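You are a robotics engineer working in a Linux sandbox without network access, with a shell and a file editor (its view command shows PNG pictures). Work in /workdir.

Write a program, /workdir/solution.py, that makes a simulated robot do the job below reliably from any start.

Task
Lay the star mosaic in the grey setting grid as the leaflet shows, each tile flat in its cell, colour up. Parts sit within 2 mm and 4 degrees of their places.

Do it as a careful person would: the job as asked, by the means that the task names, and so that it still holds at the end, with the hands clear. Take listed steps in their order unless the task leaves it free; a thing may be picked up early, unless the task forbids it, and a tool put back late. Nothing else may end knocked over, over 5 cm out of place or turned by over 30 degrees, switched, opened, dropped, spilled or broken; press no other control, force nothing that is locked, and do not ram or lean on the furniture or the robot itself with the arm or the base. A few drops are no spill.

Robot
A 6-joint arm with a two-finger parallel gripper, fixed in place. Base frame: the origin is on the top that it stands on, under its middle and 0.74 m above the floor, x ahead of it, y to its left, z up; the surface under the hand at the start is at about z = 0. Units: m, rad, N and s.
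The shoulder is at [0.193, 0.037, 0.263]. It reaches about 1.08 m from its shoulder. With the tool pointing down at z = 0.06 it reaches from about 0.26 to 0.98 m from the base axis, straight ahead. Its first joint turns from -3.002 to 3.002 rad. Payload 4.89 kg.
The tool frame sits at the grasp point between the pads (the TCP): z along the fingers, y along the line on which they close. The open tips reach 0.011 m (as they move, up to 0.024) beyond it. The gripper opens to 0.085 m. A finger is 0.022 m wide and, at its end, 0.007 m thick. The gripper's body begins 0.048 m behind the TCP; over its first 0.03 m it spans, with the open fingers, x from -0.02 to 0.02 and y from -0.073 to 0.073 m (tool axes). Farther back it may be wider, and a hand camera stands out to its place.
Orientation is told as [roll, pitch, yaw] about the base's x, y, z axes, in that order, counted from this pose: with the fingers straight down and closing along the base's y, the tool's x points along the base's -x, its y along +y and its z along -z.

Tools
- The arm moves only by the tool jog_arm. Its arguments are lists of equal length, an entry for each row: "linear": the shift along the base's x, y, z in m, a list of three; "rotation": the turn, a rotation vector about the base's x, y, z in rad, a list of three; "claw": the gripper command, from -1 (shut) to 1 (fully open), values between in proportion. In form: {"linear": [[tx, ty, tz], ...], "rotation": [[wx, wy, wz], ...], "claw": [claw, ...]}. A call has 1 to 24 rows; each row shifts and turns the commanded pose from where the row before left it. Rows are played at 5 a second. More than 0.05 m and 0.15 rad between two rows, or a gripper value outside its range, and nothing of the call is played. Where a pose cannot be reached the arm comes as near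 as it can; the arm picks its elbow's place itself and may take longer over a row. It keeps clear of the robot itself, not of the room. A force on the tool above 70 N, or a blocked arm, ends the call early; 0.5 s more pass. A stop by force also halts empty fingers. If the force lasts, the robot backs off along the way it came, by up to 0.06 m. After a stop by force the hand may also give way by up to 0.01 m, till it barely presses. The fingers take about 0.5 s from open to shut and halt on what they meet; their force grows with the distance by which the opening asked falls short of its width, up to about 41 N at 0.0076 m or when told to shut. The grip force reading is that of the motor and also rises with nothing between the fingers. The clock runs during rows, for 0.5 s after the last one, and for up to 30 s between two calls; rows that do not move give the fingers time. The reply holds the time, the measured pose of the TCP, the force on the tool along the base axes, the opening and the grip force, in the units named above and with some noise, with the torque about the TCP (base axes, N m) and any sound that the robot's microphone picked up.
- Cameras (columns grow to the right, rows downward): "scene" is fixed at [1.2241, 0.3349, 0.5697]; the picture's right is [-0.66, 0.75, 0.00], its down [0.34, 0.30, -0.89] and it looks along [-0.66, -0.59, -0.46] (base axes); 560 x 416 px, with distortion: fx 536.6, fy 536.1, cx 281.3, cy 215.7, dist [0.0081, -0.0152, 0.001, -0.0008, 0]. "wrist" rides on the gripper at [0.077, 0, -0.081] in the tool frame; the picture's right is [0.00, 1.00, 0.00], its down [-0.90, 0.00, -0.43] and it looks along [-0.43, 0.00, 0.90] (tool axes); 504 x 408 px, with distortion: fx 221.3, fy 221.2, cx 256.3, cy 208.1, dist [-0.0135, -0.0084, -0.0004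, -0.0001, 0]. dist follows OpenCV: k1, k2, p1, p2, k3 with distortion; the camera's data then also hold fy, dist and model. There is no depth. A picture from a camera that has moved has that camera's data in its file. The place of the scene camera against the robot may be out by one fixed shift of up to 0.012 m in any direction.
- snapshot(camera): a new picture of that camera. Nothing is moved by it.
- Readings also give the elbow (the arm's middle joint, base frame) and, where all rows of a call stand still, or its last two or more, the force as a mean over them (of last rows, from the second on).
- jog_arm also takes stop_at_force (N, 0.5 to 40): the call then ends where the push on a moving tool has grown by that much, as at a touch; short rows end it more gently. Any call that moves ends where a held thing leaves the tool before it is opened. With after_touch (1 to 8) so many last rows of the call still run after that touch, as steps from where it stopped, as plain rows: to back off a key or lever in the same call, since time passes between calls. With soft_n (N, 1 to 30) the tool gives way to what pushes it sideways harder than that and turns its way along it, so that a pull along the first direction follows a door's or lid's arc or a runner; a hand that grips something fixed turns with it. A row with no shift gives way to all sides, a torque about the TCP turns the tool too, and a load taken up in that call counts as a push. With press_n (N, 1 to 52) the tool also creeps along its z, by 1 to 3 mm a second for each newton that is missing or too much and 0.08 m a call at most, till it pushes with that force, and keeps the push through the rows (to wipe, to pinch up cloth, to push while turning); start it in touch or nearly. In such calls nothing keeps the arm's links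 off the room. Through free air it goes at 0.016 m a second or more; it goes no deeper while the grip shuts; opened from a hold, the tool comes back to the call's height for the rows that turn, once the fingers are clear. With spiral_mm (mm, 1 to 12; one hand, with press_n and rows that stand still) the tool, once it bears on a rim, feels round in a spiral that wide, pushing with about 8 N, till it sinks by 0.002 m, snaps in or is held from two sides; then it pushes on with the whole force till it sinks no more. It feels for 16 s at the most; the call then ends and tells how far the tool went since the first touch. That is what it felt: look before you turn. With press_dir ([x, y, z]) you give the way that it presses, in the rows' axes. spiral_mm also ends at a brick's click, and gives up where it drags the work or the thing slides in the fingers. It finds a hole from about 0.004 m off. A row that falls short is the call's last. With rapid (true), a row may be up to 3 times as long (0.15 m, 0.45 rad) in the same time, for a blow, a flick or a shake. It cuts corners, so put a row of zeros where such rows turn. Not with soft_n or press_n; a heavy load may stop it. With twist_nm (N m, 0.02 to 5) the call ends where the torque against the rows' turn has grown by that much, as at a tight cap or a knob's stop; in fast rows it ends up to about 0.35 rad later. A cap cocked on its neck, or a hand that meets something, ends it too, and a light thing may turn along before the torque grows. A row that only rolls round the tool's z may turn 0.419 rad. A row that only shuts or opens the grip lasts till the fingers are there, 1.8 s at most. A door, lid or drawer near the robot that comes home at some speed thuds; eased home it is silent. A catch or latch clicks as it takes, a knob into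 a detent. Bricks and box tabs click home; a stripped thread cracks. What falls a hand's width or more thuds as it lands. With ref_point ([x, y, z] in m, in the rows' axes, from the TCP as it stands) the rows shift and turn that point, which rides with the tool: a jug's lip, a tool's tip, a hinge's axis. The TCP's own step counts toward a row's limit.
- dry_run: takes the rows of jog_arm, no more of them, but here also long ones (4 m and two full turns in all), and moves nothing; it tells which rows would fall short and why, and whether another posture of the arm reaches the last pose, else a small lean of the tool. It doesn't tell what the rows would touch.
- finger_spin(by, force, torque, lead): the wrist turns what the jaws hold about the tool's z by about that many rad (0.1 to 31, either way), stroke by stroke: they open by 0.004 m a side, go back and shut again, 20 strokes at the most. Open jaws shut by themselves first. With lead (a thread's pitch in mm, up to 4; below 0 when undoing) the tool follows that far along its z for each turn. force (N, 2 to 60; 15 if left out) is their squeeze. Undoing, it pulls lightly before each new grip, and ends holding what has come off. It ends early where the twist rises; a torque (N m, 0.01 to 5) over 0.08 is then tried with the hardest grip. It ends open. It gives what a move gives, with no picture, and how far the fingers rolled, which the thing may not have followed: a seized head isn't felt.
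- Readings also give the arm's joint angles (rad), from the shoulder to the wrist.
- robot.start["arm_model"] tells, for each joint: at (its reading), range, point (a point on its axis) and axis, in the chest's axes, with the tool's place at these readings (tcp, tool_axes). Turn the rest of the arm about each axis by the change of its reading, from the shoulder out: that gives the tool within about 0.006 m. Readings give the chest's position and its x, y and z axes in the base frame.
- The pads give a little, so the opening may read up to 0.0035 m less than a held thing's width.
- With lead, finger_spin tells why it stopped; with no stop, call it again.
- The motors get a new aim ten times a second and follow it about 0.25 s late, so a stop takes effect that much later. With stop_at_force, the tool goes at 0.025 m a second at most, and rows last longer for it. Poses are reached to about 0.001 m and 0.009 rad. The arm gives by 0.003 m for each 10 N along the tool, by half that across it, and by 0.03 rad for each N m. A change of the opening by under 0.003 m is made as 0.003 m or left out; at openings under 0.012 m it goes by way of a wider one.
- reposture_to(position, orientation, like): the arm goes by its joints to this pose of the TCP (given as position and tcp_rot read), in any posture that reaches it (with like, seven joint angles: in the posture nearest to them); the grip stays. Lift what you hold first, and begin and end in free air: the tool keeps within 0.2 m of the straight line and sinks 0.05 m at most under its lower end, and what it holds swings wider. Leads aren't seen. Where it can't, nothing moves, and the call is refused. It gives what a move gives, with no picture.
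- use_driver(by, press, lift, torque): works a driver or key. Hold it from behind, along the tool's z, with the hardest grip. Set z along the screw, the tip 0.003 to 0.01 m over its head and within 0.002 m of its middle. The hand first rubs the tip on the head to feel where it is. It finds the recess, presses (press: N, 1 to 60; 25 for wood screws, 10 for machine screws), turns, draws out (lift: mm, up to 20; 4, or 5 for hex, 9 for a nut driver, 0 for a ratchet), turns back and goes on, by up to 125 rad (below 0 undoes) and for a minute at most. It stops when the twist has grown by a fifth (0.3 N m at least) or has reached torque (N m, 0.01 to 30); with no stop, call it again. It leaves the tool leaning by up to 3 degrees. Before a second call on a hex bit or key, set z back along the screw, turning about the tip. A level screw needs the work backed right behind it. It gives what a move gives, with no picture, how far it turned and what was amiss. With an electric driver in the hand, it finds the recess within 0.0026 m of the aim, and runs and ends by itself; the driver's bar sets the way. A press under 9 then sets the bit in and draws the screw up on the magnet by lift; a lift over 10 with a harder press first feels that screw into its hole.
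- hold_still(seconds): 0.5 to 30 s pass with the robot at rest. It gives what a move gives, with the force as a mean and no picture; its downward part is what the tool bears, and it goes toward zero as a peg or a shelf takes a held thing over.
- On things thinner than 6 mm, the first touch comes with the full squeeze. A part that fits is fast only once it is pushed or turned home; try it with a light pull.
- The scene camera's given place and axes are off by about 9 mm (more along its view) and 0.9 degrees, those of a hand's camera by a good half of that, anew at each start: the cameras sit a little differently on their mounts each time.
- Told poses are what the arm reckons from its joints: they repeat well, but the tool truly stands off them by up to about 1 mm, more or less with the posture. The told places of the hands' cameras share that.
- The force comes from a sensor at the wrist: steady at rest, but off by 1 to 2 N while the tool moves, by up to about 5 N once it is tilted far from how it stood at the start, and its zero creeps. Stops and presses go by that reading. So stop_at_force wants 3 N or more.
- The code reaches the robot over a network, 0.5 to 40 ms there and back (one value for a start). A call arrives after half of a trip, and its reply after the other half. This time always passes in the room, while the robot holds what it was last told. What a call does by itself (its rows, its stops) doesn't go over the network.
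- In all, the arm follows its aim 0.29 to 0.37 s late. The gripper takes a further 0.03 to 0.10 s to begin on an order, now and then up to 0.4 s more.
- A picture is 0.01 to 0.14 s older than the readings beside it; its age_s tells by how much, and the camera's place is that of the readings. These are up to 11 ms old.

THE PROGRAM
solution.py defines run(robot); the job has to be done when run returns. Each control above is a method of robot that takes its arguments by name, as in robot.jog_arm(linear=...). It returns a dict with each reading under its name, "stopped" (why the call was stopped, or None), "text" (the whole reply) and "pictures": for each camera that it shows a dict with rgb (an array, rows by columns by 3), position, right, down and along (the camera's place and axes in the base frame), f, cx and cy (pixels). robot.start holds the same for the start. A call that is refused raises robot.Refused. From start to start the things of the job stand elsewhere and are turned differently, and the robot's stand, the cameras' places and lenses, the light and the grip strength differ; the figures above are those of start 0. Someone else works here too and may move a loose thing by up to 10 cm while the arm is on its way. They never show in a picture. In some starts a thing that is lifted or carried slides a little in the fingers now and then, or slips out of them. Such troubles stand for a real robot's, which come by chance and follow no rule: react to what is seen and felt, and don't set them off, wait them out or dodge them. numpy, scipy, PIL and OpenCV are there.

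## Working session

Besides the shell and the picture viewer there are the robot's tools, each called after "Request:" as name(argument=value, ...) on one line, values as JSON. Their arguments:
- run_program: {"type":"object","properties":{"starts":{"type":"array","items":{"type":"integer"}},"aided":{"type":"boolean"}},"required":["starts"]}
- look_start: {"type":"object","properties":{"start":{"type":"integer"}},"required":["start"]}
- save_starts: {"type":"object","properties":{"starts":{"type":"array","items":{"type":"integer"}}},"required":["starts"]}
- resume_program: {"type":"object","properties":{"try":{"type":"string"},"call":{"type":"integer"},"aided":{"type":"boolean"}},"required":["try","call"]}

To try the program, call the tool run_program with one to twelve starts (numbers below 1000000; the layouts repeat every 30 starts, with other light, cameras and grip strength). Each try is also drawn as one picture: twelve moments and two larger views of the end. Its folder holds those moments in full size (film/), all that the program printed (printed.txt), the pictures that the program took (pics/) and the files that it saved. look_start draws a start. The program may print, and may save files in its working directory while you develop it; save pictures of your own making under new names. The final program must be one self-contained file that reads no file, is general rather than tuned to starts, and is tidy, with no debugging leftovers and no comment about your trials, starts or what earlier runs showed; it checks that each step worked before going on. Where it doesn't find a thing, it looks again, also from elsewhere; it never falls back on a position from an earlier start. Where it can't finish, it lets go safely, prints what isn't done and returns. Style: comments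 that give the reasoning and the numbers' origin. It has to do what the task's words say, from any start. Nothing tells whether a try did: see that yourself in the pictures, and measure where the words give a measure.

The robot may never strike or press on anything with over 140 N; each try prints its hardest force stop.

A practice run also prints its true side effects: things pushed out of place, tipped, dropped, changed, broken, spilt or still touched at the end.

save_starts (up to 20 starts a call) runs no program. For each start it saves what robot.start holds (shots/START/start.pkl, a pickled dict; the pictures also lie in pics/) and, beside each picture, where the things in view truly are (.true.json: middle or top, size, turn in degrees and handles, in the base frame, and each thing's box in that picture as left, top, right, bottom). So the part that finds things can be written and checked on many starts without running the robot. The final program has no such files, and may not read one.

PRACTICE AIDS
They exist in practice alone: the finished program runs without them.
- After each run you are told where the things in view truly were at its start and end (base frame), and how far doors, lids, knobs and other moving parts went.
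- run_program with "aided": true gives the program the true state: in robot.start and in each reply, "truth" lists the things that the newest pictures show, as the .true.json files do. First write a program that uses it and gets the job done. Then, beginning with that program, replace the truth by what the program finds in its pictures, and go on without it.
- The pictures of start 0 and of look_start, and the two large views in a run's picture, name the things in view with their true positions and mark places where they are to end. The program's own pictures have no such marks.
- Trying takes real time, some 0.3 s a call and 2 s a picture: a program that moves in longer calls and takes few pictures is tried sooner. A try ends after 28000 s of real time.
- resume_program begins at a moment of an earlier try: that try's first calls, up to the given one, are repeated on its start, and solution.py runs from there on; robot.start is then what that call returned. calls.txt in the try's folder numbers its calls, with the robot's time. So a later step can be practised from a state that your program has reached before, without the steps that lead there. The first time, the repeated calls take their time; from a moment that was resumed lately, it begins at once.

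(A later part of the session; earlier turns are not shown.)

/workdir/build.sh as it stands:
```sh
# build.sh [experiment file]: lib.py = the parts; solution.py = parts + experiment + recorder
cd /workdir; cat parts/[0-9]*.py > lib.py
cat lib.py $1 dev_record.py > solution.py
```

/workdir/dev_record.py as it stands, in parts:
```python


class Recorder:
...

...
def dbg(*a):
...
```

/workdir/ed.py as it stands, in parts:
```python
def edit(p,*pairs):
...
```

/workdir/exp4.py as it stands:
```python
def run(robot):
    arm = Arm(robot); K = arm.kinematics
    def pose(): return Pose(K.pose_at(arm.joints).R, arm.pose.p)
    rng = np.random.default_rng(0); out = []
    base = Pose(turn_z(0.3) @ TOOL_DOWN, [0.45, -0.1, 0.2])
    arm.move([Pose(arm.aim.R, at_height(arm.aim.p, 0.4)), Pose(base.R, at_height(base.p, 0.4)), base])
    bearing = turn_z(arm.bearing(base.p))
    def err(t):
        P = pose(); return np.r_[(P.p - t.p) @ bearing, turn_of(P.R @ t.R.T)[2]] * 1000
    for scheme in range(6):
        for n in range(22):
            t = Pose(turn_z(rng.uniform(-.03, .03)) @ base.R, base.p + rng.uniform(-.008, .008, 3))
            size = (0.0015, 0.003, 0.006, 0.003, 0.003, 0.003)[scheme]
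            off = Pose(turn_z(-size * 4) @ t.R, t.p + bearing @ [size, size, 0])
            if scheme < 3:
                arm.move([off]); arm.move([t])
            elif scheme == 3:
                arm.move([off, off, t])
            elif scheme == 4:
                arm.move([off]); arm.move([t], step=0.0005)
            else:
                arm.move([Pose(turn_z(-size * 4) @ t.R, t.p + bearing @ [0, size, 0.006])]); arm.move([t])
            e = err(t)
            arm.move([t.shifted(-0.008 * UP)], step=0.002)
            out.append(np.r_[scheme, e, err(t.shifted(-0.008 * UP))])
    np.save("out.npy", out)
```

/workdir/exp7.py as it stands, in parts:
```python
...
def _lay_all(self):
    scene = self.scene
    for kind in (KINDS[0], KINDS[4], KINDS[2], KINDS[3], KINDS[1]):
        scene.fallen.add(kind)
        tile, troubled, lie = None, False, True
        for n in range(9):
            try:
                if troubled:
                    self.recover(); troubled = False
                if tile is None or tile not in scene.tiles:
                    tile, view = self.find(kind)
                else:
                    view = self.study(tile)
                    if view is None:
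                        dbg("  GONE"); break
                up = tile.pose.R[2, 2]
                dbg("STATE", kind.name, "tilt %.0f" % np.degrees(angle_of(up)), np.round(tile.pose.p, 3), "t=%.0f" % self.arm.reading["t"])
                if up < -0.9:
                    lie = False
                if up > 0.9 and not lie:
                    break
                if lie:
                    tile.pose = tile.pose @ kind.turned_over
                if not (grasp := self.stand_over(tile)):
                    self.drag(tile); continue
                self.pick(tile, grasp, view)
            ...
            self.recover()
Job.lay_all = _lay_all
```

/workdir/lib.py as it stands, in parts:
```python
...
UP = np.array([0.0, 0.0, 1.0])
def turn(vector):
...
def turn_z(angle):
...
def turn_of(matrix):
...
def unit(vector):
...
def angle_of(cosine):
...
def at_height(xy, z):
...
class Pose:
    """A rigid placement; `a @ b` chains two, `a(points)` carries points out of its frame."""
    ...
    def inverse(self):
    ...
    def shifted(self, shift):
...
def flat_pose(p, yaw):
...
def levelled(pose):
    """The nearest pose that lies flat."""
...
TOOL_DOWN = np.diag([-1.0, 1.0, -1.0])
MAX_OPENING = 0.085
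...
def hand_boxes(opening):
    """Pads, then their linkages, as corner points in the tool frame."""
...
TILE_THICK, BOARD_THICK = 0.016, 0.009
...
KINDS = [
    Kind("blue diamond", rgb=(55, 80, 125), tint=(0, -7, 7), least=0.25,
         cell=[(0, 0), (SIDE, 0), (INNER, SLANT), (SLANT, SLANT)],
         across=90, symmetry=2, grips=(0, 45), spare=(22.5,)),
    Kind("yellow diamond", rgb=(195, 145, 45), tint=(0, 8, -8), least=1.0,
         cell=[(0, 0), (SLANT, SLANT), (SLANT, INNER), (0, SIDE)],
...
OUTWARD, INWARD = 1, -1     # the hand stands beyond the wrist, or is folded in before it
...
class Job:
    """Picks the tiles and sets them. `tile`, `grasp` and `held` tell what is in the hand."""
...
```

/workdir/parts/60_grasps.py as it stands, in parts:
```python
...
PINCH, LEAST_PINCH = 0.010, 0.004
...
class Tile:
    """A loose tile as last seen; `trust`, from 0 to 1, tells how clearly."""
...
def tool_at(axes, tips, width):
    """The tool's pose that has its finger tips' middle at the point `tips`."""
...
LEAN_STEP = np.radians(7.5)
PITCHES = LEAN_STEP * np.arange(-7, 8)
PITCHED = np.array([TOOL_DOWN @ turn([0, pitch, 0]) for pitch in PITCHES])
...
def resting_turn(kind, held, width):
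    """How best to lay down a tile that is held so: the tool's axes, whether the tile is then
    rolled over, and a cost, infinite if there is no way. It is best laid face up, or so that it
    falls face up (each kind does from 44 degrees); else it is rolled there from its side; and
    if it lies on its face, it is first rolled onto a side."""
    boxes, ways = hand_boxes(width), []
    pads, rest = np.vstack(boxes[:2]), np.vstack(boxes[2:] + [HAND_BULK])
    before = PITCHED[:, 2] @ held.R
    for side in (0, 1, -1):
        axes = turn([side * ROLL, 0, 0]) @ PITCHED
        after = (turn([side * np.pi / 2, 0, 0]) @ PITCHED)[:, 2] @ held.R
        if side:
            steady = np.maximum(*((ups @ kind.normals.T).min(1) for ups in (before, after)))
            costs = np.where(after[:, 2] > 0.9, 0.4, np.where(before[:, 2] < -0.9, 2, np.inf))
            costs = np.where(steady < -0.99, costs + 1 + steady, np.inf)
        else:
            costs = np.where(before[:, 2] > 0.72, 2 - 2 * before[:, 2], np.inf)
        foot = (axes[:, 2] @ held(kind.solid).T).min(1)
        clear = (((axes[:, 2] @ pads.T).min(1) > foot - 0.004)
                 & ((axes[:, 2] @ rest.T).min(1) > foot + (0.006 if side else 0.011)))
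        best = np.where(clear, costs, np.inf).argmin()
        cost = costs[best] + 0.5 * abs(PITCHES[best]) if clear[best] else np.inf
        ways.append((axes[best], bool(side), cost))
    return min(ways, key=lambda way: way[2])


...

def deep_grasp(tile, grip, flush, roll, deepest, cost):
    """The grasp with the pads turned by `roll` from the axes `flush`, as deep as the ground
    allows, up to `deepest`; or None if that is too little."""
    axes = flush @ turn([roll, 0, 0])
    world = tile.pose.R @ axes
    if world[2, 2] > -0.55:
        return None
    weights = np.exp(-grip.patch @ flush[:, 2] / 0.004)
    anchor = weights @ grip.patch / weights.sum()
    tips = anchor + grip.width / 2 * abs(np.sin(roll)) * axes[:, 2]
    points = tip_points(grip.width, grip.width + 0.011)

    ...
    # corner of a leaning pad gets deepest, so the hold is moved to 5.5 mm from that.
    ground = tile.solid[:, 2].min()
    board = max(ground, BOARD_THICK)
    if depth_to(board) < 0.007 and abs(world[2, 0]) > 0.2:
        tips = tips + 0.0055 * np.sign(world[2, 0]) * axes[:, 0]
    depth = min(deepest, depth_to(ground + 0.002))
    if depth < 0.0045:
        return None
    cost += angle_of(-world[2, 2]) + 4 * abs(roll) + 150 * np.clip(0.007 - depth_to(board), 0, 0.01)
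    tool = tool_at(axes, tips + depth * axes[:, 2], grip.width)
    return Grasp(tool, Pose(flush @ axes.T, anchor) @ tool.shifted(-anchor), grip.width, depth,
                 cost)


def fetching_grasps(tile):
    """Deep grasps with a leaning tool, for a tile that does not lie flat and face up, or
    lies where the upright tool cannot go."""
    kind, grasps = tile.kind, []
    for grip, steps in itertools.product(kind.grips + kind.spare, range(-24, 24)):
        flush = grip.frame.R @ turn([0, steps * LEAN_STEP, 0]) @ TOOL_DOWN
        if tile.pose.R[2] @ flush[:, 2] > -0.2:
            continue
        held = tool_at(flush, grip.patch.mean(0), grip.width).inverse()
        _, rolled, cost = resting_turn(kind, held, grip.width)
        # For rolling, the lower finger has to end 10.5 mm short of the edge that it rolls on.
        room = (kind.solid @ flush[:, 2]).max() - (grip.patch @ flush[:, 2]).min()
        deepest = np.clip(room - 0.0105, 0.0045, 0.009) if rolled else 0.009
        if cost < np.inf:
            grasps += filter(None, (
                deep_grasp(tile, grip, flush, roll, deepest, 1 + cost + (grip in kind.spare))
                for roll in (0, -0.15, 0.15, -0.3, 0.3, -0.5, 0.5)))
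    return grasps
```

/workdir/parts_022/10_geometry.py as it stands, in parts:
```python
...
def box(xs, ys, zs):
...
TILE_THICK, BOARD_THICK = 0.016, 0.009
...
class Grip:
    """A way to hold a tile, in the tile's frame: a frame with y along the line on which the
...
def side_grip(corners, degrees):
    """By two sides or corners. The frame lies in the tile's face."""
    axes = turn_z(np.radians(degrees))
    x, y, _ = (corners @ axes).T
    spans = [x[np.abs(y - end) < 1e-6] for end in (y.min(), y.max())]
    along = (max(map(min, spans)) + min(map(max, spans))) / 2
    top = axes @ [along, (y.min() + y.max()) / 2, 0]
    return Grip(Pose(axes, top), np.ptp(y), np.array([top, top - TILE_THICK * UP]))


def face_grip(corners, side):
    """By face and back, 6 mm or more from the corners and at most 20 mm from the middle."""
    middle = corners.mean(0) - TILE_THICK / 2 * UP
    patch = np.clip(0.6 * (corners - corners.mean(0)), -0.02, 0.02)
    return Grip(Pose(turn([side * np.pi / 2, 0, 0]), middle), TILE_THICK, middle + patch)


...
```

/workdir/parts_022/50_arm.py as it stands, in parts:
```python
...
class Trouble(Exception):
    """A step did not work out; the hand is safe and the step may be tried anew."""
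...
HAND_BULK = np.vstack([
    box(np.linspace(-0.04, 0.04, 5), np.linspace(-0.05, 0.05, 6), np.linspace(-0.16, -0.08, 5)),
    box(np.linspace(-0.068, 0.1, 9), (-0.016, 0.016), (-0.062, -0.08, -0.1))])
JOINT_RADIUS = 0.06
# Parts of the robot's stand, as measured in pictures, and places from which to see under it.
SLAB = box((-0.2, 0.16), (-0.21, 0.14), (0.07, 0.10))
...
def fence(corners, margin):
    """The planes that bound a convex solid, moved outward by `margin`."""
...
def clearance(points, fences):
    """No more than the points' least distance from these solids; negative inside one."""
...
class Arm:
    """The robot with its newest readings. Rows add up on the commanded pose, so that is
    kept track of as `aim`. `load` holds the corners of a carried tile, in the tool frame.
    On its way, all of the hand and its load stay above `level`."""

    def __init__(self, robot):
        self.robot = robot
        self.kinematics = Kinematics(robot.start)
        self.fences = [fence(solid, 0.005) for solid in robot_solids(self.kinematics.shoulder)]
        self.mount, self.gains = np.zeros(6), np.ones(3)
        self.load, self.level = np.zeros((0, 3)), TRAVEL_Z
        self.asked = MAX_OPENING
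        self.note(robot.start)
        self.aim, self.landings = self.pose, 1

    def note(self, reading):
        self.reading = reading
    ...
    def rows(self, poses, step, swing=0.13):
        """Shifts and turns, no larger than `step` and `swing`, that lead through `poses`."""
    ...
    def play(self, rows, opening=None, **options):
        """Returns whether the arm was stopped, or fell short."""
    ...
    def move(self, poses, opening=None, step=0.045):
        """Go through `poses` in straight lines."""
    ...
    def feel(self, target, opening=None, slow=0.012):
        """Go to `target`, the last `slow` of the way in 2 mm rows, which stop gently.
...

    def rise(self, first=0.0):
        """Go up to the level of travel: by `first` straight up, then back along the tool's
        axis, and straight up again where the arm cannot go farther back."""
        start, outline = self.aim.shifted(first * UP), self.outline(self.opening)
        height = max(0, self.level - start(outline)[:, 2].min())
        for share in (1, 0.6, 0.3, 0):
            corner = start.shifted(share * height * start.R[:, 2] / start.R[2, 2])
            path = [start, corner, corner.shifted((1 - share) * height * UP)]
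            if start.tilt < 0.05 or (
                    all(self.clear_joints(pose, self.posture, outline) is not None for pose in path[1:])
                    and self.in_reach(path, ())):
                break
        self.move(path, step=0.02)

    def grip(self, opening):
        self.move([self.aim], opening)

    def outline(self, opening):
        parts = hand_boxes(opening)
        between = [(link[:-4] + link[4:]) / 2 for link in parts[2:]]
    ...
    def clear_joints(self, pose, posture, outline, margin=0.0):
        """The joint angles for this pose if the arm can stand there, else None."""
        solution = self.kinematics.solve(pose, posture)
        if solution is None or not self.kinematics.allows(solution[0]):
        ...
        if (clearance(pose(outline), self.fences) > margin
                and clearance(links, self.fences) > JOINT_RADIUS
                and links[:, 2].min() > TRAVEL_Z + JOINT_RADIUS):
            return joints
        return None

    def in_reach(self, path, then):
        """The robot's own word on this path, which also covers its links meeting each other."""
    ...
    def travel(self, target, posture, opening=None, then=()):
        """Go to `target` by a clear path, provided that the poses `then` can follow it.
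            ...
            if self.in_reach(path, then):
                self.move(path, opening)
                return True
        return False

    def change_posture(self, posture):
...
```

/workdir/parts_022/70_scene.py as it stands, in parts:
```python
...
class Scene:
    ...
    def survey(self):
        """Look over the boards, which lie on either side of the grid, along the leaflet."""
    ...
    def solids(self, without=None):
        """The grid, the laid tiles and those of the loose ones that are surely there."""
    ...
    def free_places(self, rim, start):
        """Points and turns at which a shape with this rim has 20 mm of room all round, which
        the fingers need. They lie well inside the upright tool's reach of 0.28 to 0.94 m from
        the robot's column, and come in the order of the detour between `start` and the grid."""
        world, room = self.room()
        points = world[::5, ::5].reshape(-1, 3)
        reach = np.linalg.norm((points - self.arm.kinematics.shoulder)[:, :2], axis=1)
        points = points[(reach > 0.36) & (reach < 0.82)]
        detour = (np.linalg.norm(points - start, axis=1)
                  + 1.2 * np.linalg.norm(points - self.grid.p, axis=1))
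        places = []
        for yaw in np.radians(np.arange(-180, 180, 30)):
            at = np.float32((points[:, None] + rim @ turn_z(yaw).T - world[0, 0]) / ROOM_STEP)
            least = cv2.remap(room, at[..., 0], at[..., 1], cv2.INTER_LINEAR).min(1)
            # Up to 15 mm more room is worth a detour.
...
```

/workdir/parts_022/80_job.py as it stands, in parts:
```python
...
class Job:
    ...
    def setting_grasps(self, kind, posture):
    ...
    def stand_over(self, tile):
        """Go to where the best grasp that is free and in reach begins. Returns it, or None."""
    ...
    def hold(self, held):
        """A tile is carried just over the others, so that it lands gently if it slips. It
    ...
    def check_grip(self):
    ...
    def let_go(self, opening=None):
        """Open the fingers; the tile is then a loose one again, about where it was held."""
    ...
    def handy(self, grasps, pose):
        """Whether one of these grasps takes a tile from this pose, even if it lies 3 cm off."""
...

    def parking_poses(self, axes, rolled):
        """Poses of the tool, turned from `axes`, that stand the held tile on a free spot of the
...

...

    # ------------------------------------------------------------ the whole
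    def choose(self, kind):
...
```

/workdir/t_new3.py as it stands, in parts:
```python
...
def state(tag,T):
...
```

```bash
cd /workdir; ls -l --time-style=+%H:%M runs/022_start*/dbg.txt | cut -c24-; cat > /tmp/e.py <<'EOF'
from ed import edit
edit('60_grasps.py',
(("PITCHES = LEAN_STEP","def deep_grasp("),
'''PITCHES = LEAN_STEP * np.arange(-9, 10)
PITCHED = np.array([TOOL_DOWN @ turn([0, pitch, 0]) for pitch in PITCHES])
ROLLS = np.radians([45, -45, 54, -54])      # any farther, and the lower finger meets the ground
HOPELESS = 10


def plain_costs(kind, ups):
    """What it costs to let a tile go whose frame has these directions up. Each kind falls face
    up from 44 degrees. A short tile may also be stood on end, to topple onto a side."""
    standing = (ups[:, 2] > -0.1) & (kind.radius < 0.05)
    return np.where(ups[:, 2] > 0.72, 2 - 2 * ups[:, 2],
                    np.where(standing, 2.5 - 1.5 * ups[:, 2], HOPELESS))


def rolling_costs(kind, held, roll, corners):
    """What it costs to lean a tile sideways past its balance, so that it rolls from one of its
    faces onto the next: from a side to face up, or from face down to a side."""
    before, after = ((turn([quarter * np.sign(roll), 0, 0]) @ PITCHED)[:, 2] @ held.R
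                     for quarter in (0, np.pi / 2))
    steady = np.maximum(*((ups @ kind.normals.T).min(1) for ups in (before, after)))
    _, aside, above = (corners.mean(1) - corners[np.arange(len(corners)), corners[..., 2].argmin(1)]).T
    falls = np.arctan2(-np.sign(roll) * aside, above) > np.radians(4)
    costs = np.where(after[:, 2] > 0.9, 0.4, np.where(before[:, 2] < -0.9, 2, HOPELESS))
    return np.where(falls & (steady < -0.99), costs + 1 + steady + 0.01 * abs(roll), HOPELESS)


class Lowering:
    """The best way to lay down a tile that is held so: the tool's `axes`, whether the tile is
    then `rolled`, the `opening` that lets it go, and the `cost` of it all."""

    def __init__(self, kind, held, width):
        self.kind, self.held, boxes = kind, held, hand_boxes(width)
        pads, rest, ways = np.vstack(boxes[:2]), np.vstack(boxes[2:] + [HAND_BULK]), []
        for roll in (0, *ROLLS):
            axes = turn([roll, 0, 0]) @ PITCHED
            corners = held(kind.solid) @ axes.transpose(0, 2, 1)
            foot = corners[..., 2].min(1)
            # The hand has to clear a board, unless it rolls the tile, which it does in the open.
            clear = (((axes[:, 2] @ pads.T).min(1) > foot - 0.004)
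                     & ((axes[:, 2] @ rest.T).min(1) > foot + (0.003 if roll else 0.011)))
            costs = 2 * HOPELESS * ~clear + 0.001 * np.abs(PITCHES) + (
                rolling_costs(kind, held, roll, corners) if roll
                else plain_costs(kind, axes[:, 2] @ held.R))
            best = costs.argmin()
            ways.append((costs[best] + 0.5 * abs(PITCHES[best]), axes[best], bool(roll)))
        self.cost, self.axes, self.rolled = min(ways, key=lambda way: way[0])
        toppling = self.axes[2] @ held.R[:, 2] < 0.72
        self.opening = width + 0.004 if self.rolled else MAX_OPENING if toppling else width + 0.014

    def release(self, tool):
        """The way of the opened hand from this pose, and the tile's pose after it. A tile that
        rolls leans on the lower finger, which is drawn out from under it."""
        pose = tool @ self.held
        if not self.rolled:
            return [tool], levelled(pose)
        ahead = -unit(at_height(tool.R[:, 1] * tool.R[2, 1], 0))
        solid = pose(self.kind.solid)
        edge = solid[solid[:, 2].argmin()]
        fall = turn(angle_of(abs(tool.R[2, 1])) * np.cross(UP, ahead))
        path = [tool.shifted(0.0015 * UP + way * ahead) for way in (0.002, 0.035)]
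        return path, Pose(fall, edge - fall @ edge) @ pose


'''),
(("        held = tool_at(flush, grip.patch.mean(0)",None),
'''        lowering = Lowering(kind, tool_at(flush, grip.patch.mean(0), grip.width).inverse(), grip.width)
        if lowering.cost < HOPELESS:
            # For rolling, the lower finger has to end 11.5 mm short of the edge that stands.
            room = (kind.solid @ flush[:, 2]).max() - (grip.patch @ flush[:, 2]).min()
            deepest = np.clip(room - 0.0115, 0.0045, 0.009) if lowering.rolled else 0.009
            cost = 1 + lowering.cost + (grip in kind.spare)
            grasps += filter(None, (deep_grasp(tile, grip, flush, roll, deepest, cost)
                                    for roll in (0, -0.15, 0.15, -0.3, 0.3, -0.5, 0.5)))
    return grasps
'''))
edit('80_job.py',
(("    def parking_poses(","    # ------------------------------------------------------------ the whole"),
'''    def parking_poses(self, lowering):
        """Poses of the tool that stand the held tile on a free spot of the table, from which
        it can be taken upright; each with the pose that the hand draws back to."""
        arm, scene, kind = self.arm, self.scene, self.tile.kind
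        axes = turn_z(turn_of(arm.aim.R @ lowering.axes.T)[2]) @ lowering.axes
        solid = arm.load @ axes.T
        start = Pose(axes, -at_height(solid.mean(0), solid[:, 2].min()))
        path, lying = lowering.release(start)
        hand = np.vstack([pose(arm.outline(opening)) for pose in (start, path[-1])
                          for opening in (self.grasp.width, lowering.opening)])
        # A leaning hand needs room as well wherever it comes as low as a board.
        low = hand[(hand[:, 2] < BOARD_THICK + 0.003) & lowering.rolled]
        grasps = [(grasp, posture) for posture in (OUTWARD, INWARD)
                  for grasp in self.setting_grasps(kind, posture) if lying.R[2, 2] > 0.9]
        clutter = [fence(solid, 0.001) for solid in scene.solids()]
        for point, yaw in scene.free_places(np.vstack([lying(kind.rim), lying(kind.solid), low]),
                                            arm.pose.p):
            place = flat_pose(point, yaw)
            if clearance(place(hand), clutter) > 0 and (not grasps or self.handy(grasps, place @ lying)):
                yield place @ start, place @ path[-1].shifted(-0.04 * axes[:, 2])

    def park(self):
        """Lay the held tile down on a free spot, face up or a quarter turn nearer to that."""
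        arm, tile = self.arm, self.tile
        lowering = Lowering(tile.kind, self.held, self.grasp.width)
        shunned = [tile.pose.p]
        for tool, away in self.parking_poses(lowering):
            point, above = (tool @ self.held).p, tool.shifted(arm.level * UP)
            if (any(np.linalg.norm(point - other) < 0.06 for other in shunned)
                    or not arm.travel(above, arm.posture, None, [tool, away])):
                continue
            self.check_grip()
            touched = arm.feel(tool.shifted(-0.008 * UP), slow=0.025)
            self.check_grip()
            dbg("  park", np.round(point, 3), touched, "%.1f" % (1000 * (arm.pose.p[2] - tool.p[2])), "tilt %.0f" % np.degrees(tool.tilt), "face %.0f" % np.degrees(angle_of((tool @ self.held).R[2, 2])), "R" * lowering.rolled)  #DEV
            # The spot may be on a board; higher than that, something lies in the way.
            if touched and arm.pose.p[2] < tool.p[2] + BOARD_THICK + 0.006 * len(shunned):
                path, lying = lowering.release(arm.aim)
                self.let_go(min(lowering.opening, self.grasp.width + 0.005))
                tile.pose = lying
                if lowering.rolled:
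                    arm.play(arm.rows([arm.aim] + path, 0.002), stop_at_force=8)
                else:
                    arm.grip(lowering.opening)
                return arm.rise()
            shunned.append(point)
            arm.move([above])
        self.scene.survey()
        raise Trouble(f"there is no place to put the {tile.kind.name} down")

'''))
edit('70_scene.py',
(("        \"\"\"Points and turns at which a shape","        places = []"),
'''        """Points and turns at which a shape with this rim has 20 mm of room all round, which
        the fingers need. They lie well inside the upright tool's reach of 0.28 to 0.94 m from
        the robot's column, and come in the order of the detour between `start` and the grid.
        Last come those behind the leaflet, and those so far round that the elbow nears the pole."""
        world, room = self.room()
        points = world[::5, ::5].reshape(-1, 3)
        reach = np.linalg.norm((points - self.arm.kinematics.shoulder)[:, :2], axis=1)
        points = points[(reach > 0.36) & (reach < 0.82)]
        behind = (points - self.leaflet.p) @ self.leaflet.R[:, 2] < 0.03
        far_round = points[:, 0] < self.arm.kinematics.shoulder[0] + 0.05
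        detour = (np.linalg.norm(points - start, axis=1) + 0.6 * behind + 0.3 * far_round
                  + 1.2 * np.linalg.norm(points - self.grid.p, axis=1))
'''))
edit('50_arm.py',
("        self.aim, self.landings = self.pose, 1\n\n    def note","        self.aim, self.arrived, self.landings = self.pose, self.pose, 1\n\n    def note"),
("kept track of as `aim`. `load`","kept track of as `aim`; `arrived` is where the last journey ended. `load`"),
(("    def rise(self","    def grip(self"),
'''    def rise(self, first=0.0):
        """Go up to the level of travel: by `first` straight up, then back along the tool's
        axis, and straight up again where the arm cannot go farther back. If neither will do,
        it leaves by the way it came."""
        start, outline = self.aim.shifted(first * UP), self.outline(self.opening)
        height = max(0, self.level - start(outline)[:, 2].min())
        for share in (1, 0.6, 0.3, 0):
            corner = start.shifted(share * height * start.R[:, 2] / start.R[2, 2])
            path = [start, corner, corner.shifted((1 - share) * height * UP)]
            if start.tilt < 0.05 or height < 0.002 or (
                    all(self.clear_joints(pose, self.posture, outline) is not None for pose in path[1:])
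                    and self.in_reach(path, ())):
                break
        else:
            back = self.arrived.shifted(max(0, self.level - self.arrived(outline)[:, 2].min()) * UP)
            path = [start, start.shifted(height / 2 * UP), back]
        self.move(path, step=0.02)

'''),
("""                and clearance(links, self.fences) > JOINT_RADIUS
""","""                and clearance(links, self.fences) > JOINT_RADIUS
                and clearance(elbow[None], self.fences) > ELBOW_RADIUS
"""),
("JOINT_RADIUS = 0.06\n","JOINT_RADIUS, ELBOW_RADIUS = 0.06, 0.08\n"),
("""                self.move(path, opening)
                return True
""","""                self.move(path, opening)
                self.arrived = target
                return True
"""))
s=open('/workdir/exp7.py').read().replace('range(9)','range(6)').replace("if up < -0.9:","if up < -0.9 or n >= 2:")
open('/workdir/exp7.py','w').write(s)
EOF
python /tmp/e.py; sh build.sh exp7.py; cat > t_roll.py <<'EOF'
from t_new3 import *
job=state('021_start133',300); s,arm=job.scene,job.arm; job.seated=.04
s.tiles=[t for t in s.tiles if t.flat]
for kind in KINDS[1:]:
  for nrm in kind.normals[[0,2,3]]:
    R=turn_z(.4)@Rotation.align_vectors([-UP],[nrm])[0].as_matrix(); pose=Pose(R,[.55,0,0]); 
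    w,room=s.room(); k=np.unravel_index(np.argmax(room*(np.linalg.norm(w,axis=2)<.8)*(np.linalg.norm(w,axis=2)>.5)),room.shape); pose.p[:2]=w[k][:2]
    pose.p[2]-=pose(kind.solid)[:,2].min()
    t=Tile(kind,pose,1); t0=time.process_time(); g=job.stand_over(t)
    if not g: print(kind.name,np.round(nrm,1),'no grasp'); continue
    job.tile,job.grasp=t,g; job.hold(g.held)
    L=Lowering(kind,g.held,g.width)
    tool,away=next(job.parking_poses(L))
    path,lying=L.release(tool)
    low=lambda p,o:(1000*p(np.vstack(hand_boxes(o)[:2]))[:,2].min(),1000*p(np.vstack(hand_boxes(o)[2:]+[HAND_BULK]))[:,2].min())
    print(kind.name,np.round(nrm,1),'cost %.2f w %.1f depth %.1f tilt %.0f |'%(g.cost,1000*g.width,1000*(g.give+LEAST_PINCH),np.degrees((pose@g.tool).tilt)),L.rolled,'%.2f tilt %.0f face %.0f'%(L.cost,np.degrees(tool.tilt),np.degrees(angle_of((tool@g.held).R[2,2]))),'low',np.round([low(tool,g.width)]+[low(p,L.opening) for p in [tool]+path[-1:]],1)[:,0],'%.0f'%low(tool,L.opening)[1],'after',np.round(lying.R[2,2],2),'%.1f'%(1000*lying(kind.solid)[:,2].min()),'%.1fs'%(time.process_time()-t0))
    job.hold(None)
EOF
OMP_NUM_THREADS=1 timeout 500 python t_roll.py
```

```text
t 13618 06:21 runs/022_start130/dbg.txt
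t 13315 06:13 runs/022_start133/dbg.txt
t  3434 05:21 runs/022_start140/dbg.txt
t 12548 06:07 runs/022_start149/dbg.txt
yellow diamond [0. 0. 1.] cost 3.13 w 29.5 depth 4.5 tilt 0 | True 2.08 tilt 54 face 126 low [2.8 1.3 2.8] 6 after 0.0 -0.0 0.3s
yellow diamond [-0. -1.  0.] cost 2.41 w 16.0 depth 9.0 tilt 0 | True 0.41 tilt 45 face 45 low [5.2 3.9 5.4] 14 after 1.0 -0.0 0.3s
yellow diamond [ 0.7 -0.7  0. ] cost 2.41 w 16.0 depth 9.0 tilt 0 | True 0.41 tilt 45 face 45 low [4.9 3.6 5.1] 13 after 1.0 0.0 0.2s
white triangle [0. 0. 1.] cost 3.13 w 28.9 depth 4.5 tilt 0 | True 2.08 tilt 45 face 135 low [4.6 3.4 4.9] 13 after 0.0 0.0 0.2s
white triangle [ 0.7 -0.7  0. ] cost 2.41 w 16.0 depth 9.0 tilt 0 | True 0.41 tilt 45 face 45 low [ 9.8  8.5 10. ] 18 after 1.0 -0.0 0.2s
white triangle [0. 1. 0.] cost 2.41 w 16.0 depth 9.0 tilt 0 | True 0.41 tilt 45 face 45 low [3.4 2.  3.5] 12 after 1.0 0.0 0.2s
red square [0. 0. 1.] cost 5.09 w 43.0 depth 9.0 tilt 38 | False 10.00 tilt 0 face 142 low [16.3 27.3 27.3] 49 after 1.0 -2.9 0.2s
red square [ 1. -0.  0.] cost 1.86 w 43.0 depth 9.0 tilt 8 | False 0.73 tilt 52 face 30 low [5.2 6.7 6.7] 11 after 1.0 8.6 0.2s
red square [0. 1. 0.] cost 1.86 w 43.0 depth 9.0 tilt 8 | False 0.73 tilt 52 face 30 low [5.2 6.7 6.7] 11 after 1.0 8.6 0.2s
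green bar [0. 0. 1.] cost 3.05 w 18.0 depth 4.5 tilt 0 | True 2.01 tilt 54 face 126 low [ 0.9 -0.6  0.9] 5 after 0.0 0.0 0.2s
green bar [ 1. -0.  0.] cost 1.74 w 18.0 depth 9.0 tilt 0 | False 0.79 tilt 60 face 30 low [36.7 37.1 37.1] 30 after 1.0 41.6 0.2s
green bar [0. 1. 0.] cost 2.75 w 16.0 depth 4.5 tilt 0 | True 0.41 tilt 54 face 36 low [-0.2 -1.8 -0.3] 3 after 1.0 0.0 0.1s
```

```bash
cd /workdir; cat > /tmp/e.py <<'EOF'
from ed import edit
edit('60_grasps.py',
("ROLLS = np.radians([45, -45, 54, -54])      # any farther, and the lower finger meets the ground",
 "ROLLS = np.radians([45, -45, 50, -50, 54, -54])     # any more, and a finger meets the ground"),
("def rolling_costs(kind, held, roll, corners):","def rolling_costs(kind, held, roll):"),
("rolling_costs(kind, held, roll, corners) if","rolling_costs(kind, held, roll) if"),
(("    _, aside, above = (corners","    costs = np.where(after"),
"""    above, aside = (-(ups @ (kind.solid - kind.solid.mean(0)).T).min(1) for ups in (before, after))
    falls = abs(roll) > np.arctan2(aside, above) + np.radians(4)
"""),
("""            corners = held(kind.solid) @ axes.transpose(0, 2, 1)
            foot = corners[..., 2].min(1)
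""","""            foot = (axes[:, 2] @ held(kind.solid).T).min(1)
"""),
(("def deep_grasp(","    axes = flush @ turn([roll"),
'''def deep_grasp(tile, grip, flush, roll, deepest):
    """The grasp with the pads turned by `roll` from the axes `flush`, as deep as the ground
    allows, up to `deepest`; or None if that is too little."""
'''),
("    cost += angle_of(-world[2, 2])","    cost = 1 + angle_of(-world[2, 2])"),
(("        lowering = Lowering(kind, tool_at(flush",None),
'''        # For rolling, the lower finger has to end 11.5 mm short of the edge that stands.
        room = (kind.solid @ flush[:, 2]).max() - (grip.patch @ flush[:, 2]).min()
        for deepest in (0.009, np.clip(room - 0.0115, 0.0045, 0.009)):
            own = list(filter(None, (deep_grasp(tile, grip, flush, roll, deepest)
                                     for roll in (0, -0.15, 0.15, -0.3, 0.3, -0.5, 0.5))))
            if own and (cost := Lowering(kind, own[0].held, grip.width).cost) < HOPELESS:
                for grasp in own:
                    grasp.cost += cost + (grip in kind.spare)
                grasps += own
                break
    return grasps
'''),
("> foot - 0.004)","> foot - (0.001 if roll else 0.004))"),
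)
edit('10_geometry.py',
(("    along = (max(map(min, spans))","def face_grip"),
'''    first, last = max(map(min, spans)), min(map(max, spans))
    top = axes @ [(first + last) / 2, (y.min() + y.max()) / 2, 0]
    play = np.clip((last - first) / 4, 0, 0.01)
    return Grip(Pose(axes, top), np.ptp(y), top + box((-play, play), (0,), (0, -TILE_THICK)) @ axes.T)


'''))
EOF
python /tmp/e.py; sh build.sh exp7.py; OMP_NUM_THREADS=1 timeout 500 python t_roll.py
```

```text
yellow diamond [0. 0. 1.] cost 3.13 w 29.5 depth 9.0 tilt 0 | True 2.08 tilt 54 face 126 low [ 0.1 -1.3  0.2] 3 after 0.0 -0.0 0.5s
yellow diamond [-0. -1.  0.] cost 2.41 w 16.0 depth 9.0 tilt 0 | True 0.41 tilt 45 face 45 low [5.2 3.9 5.4] 14 after 1.0 -0.0 0.3s
yellow diamond [ 0.7 -0.7  0. ] cost 2.41 w 16.0 depth 9.0 tilt 0 | True 0.41 tilt 45 face 45 low [4.9 3.6 5.1] 13 after 1.0 0.0 0.3s
white triangle [0. 0. 1.] cost 3.13 w 28.9 depth 9.0 tilt 0 | True 2.08 tilt 45 face 135 low [1.4 0.2 1.7] 10 after 0.0 0.0 0.5s
white triangle [ 0.7 -0.7  0. ] cost 2.41 w 16.0 depth 9.0 tilt 0 | True 0.41 tilt 45 face 45 low [ 9.8  8.5 10. ] 18 after 1.0 -0.0 0.3s
white triangle [0. 1. 0.] cost 2.41 w 16.0 depth 9.0 tilt 0 | True 0.41 tilt 45 face 45 low [3.4 2.  3.5] 12 after 1.0 0.0 0.3s
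red square [0. 0. 1.] cost 5.09 w 43.0 depth 9.0 tilt 38 | False 2.96 tilt 52 face 90 low [12.  18.7 18.7] 18 after 1.0 5.5 0.4s
red square [ 1. -0.  0.] cost 1.86 w 43.0 depth 9.0 tilt 8 | False 0.73 tilt 52 face 30 low [10.2 11.7 11.7] 16 after 1.0 8.6 0.4s
red square [0. 1. 0.] cost 1.86 w 43.0 depth 9.0 tilt 8 | False 0.73 tilt 52 face 30 low [10.2 11.7 11.7] 16 after 1.0 8.6 0.4s
green bar [0. 0. 1.] cost 3.13 w 18.0 depth 9.0 tilt 0 | True 2.08 tilt 45 face 135 low [6.8 5.5 7. ] 15 after 0.0 0.0 0.2s
green bar [ 1. -0.  0.] cost 1.74 w 18.0 depth 9.0 tilt 0 | False 0.74 tilt 68 face 23 low [31.1 31.4 31.4] 11 after 1.0 32.3 0.3s
green bar [0. 1. 0.] cost 2.82 w 16.0 depth 9.0 tilt 0 | True 0.48 tilt 45 face 45 low [5.4 4.1 5.6] 14 after 1.0 -0.0 0.2s
```

```bash
cd /workdir; cat > /tmp/e.py <<'EOF'
from ed import edit
edit('60_grasps.py',
("(steady < -0.99), costs + 1 + steady + 0.01 * abs(roll)","(steady < -0.999), costs + 0.01 * abs(roll)"))
EOF
python /tmp/e.py; sh build.sh exp7.py; OMP_NUM_THREADS=1 timeout 500 python t_roll.py
```

```text
yellow diamond [0. 0. 1.] cost 4.95 w 29.5 depth 9.0 tilt 30 | False 3.02 tilt 60 face 90 low [18.  24.2 24.2] 11 after 1.0 19.6 0.6s
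yellow diamond [-0. -1.  0.] cost 2.41 w 16.0 depth 9.0 tilt 0 | True 0.41 tilt 45 face 45 low [5.2 3.9 5.4] 14 after 1.0 -0.0 0.4s
yellow diamond [ 0.7 -0.7  0. ] cost 2.41 w 16.0 depth 9.0 tilt 0 | True 0.41 tilt 45 face 45 low [4.9 3.6 5.1] 13 after 1.0 0.0 0.3s
white triangle [0. 0. 1.] cost 5.09 w 28.9 depth 9.0 tilt 38 | False 2.96 tilt 52 face 90 low [10.3 18.  18. ] 17 after 1.0 12.9 0.6s
white triangle [ 0.7 -0.7  0. ] cost 2.41 w 16.0 depth 9.0 tilt 0 | True 0.41 tilt 45 face 45 low [ 9.8  8.5 10. ] 18 after 1.0 -0.0 0.4s
white triangle [0. 1. 0.] cost 2.41 w 16.0 depth 9.0 tilt 0 | True 0.41 tilt 45 face 45 low [3.4 2.  3.5] 12 after 1.0 -0.0 0.4s
red square [0. 0. 1.] cost 5.09 w 43.0 depth 9.0 tilt 38 | False 2.96 tilt 52 face 90 low [12.  18.7 18.7] 18 after 1.0 5.5 0.4s
red square [ 1. -0.  0.] cost 1.86 w 43.0 depth 9.0 tilt 8 | False 0.73 tilt 52 face 30 low [10.2 11.7 11.7] 16 after 1.0 8.6 0.3s
red square [0. 1. 0.] cost 1.86 w 43.0 depth 9.0 tilt 8 | False 0.73 tilt 52 face 30 low [10.2 11.7 11.7] 16 after 1.0 8.6 0.3s
green bar [0. 0. 1.] cost 3.05 w 18.0 depth 4.5 tilt 0 | True 2.01 tilt 54 face 126 low [ 0.9 -0.6  0.9] 5 after 0.0 0.0 0.2s
green bar [ 1. -0.  0.] cost 1.74 w 18.0 depth 9.0 tilt 0 | False 0.74 tilt 68 face 23 low [31.1 31.4 31.4] 11 after 1.0 32.3 0.2s
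green bar [0. 1. 0.] cost 2.75 w 16.0 depth 4.5 tilt 0 | True 0.41 tilt 50 face 40 low [ 0.6 -0.9  0.6] 7 after 1.0 0.0 0.2s
```

```bash
cd /workdir; python - <<'EOF'
a=open('exp6.py').read().replace('< 0.3','< self.drop_rate'); b=open('exp7.py').read().replace('Job.lay_all = _lay_all','')
open('exp8.py','w').write(a+b+'''
_plain_lay_all = Job.lay_all
def _either(self):
    which = int(self.arm.robot.start["pictures"]["wrist"]["rgb"].astype(int).sum()) % 2
    dbg("EXPERIMENT", which)
    self.arm.drop_rate = 0.2 * which
    (_plain_lay_all if which else _lay_all)(self)
Job.lay_all = _either
''')
EOF
sh build.sh exp8.py; python -c "import solution"; cp -r parts parts_023
```

```text
(no output)
```

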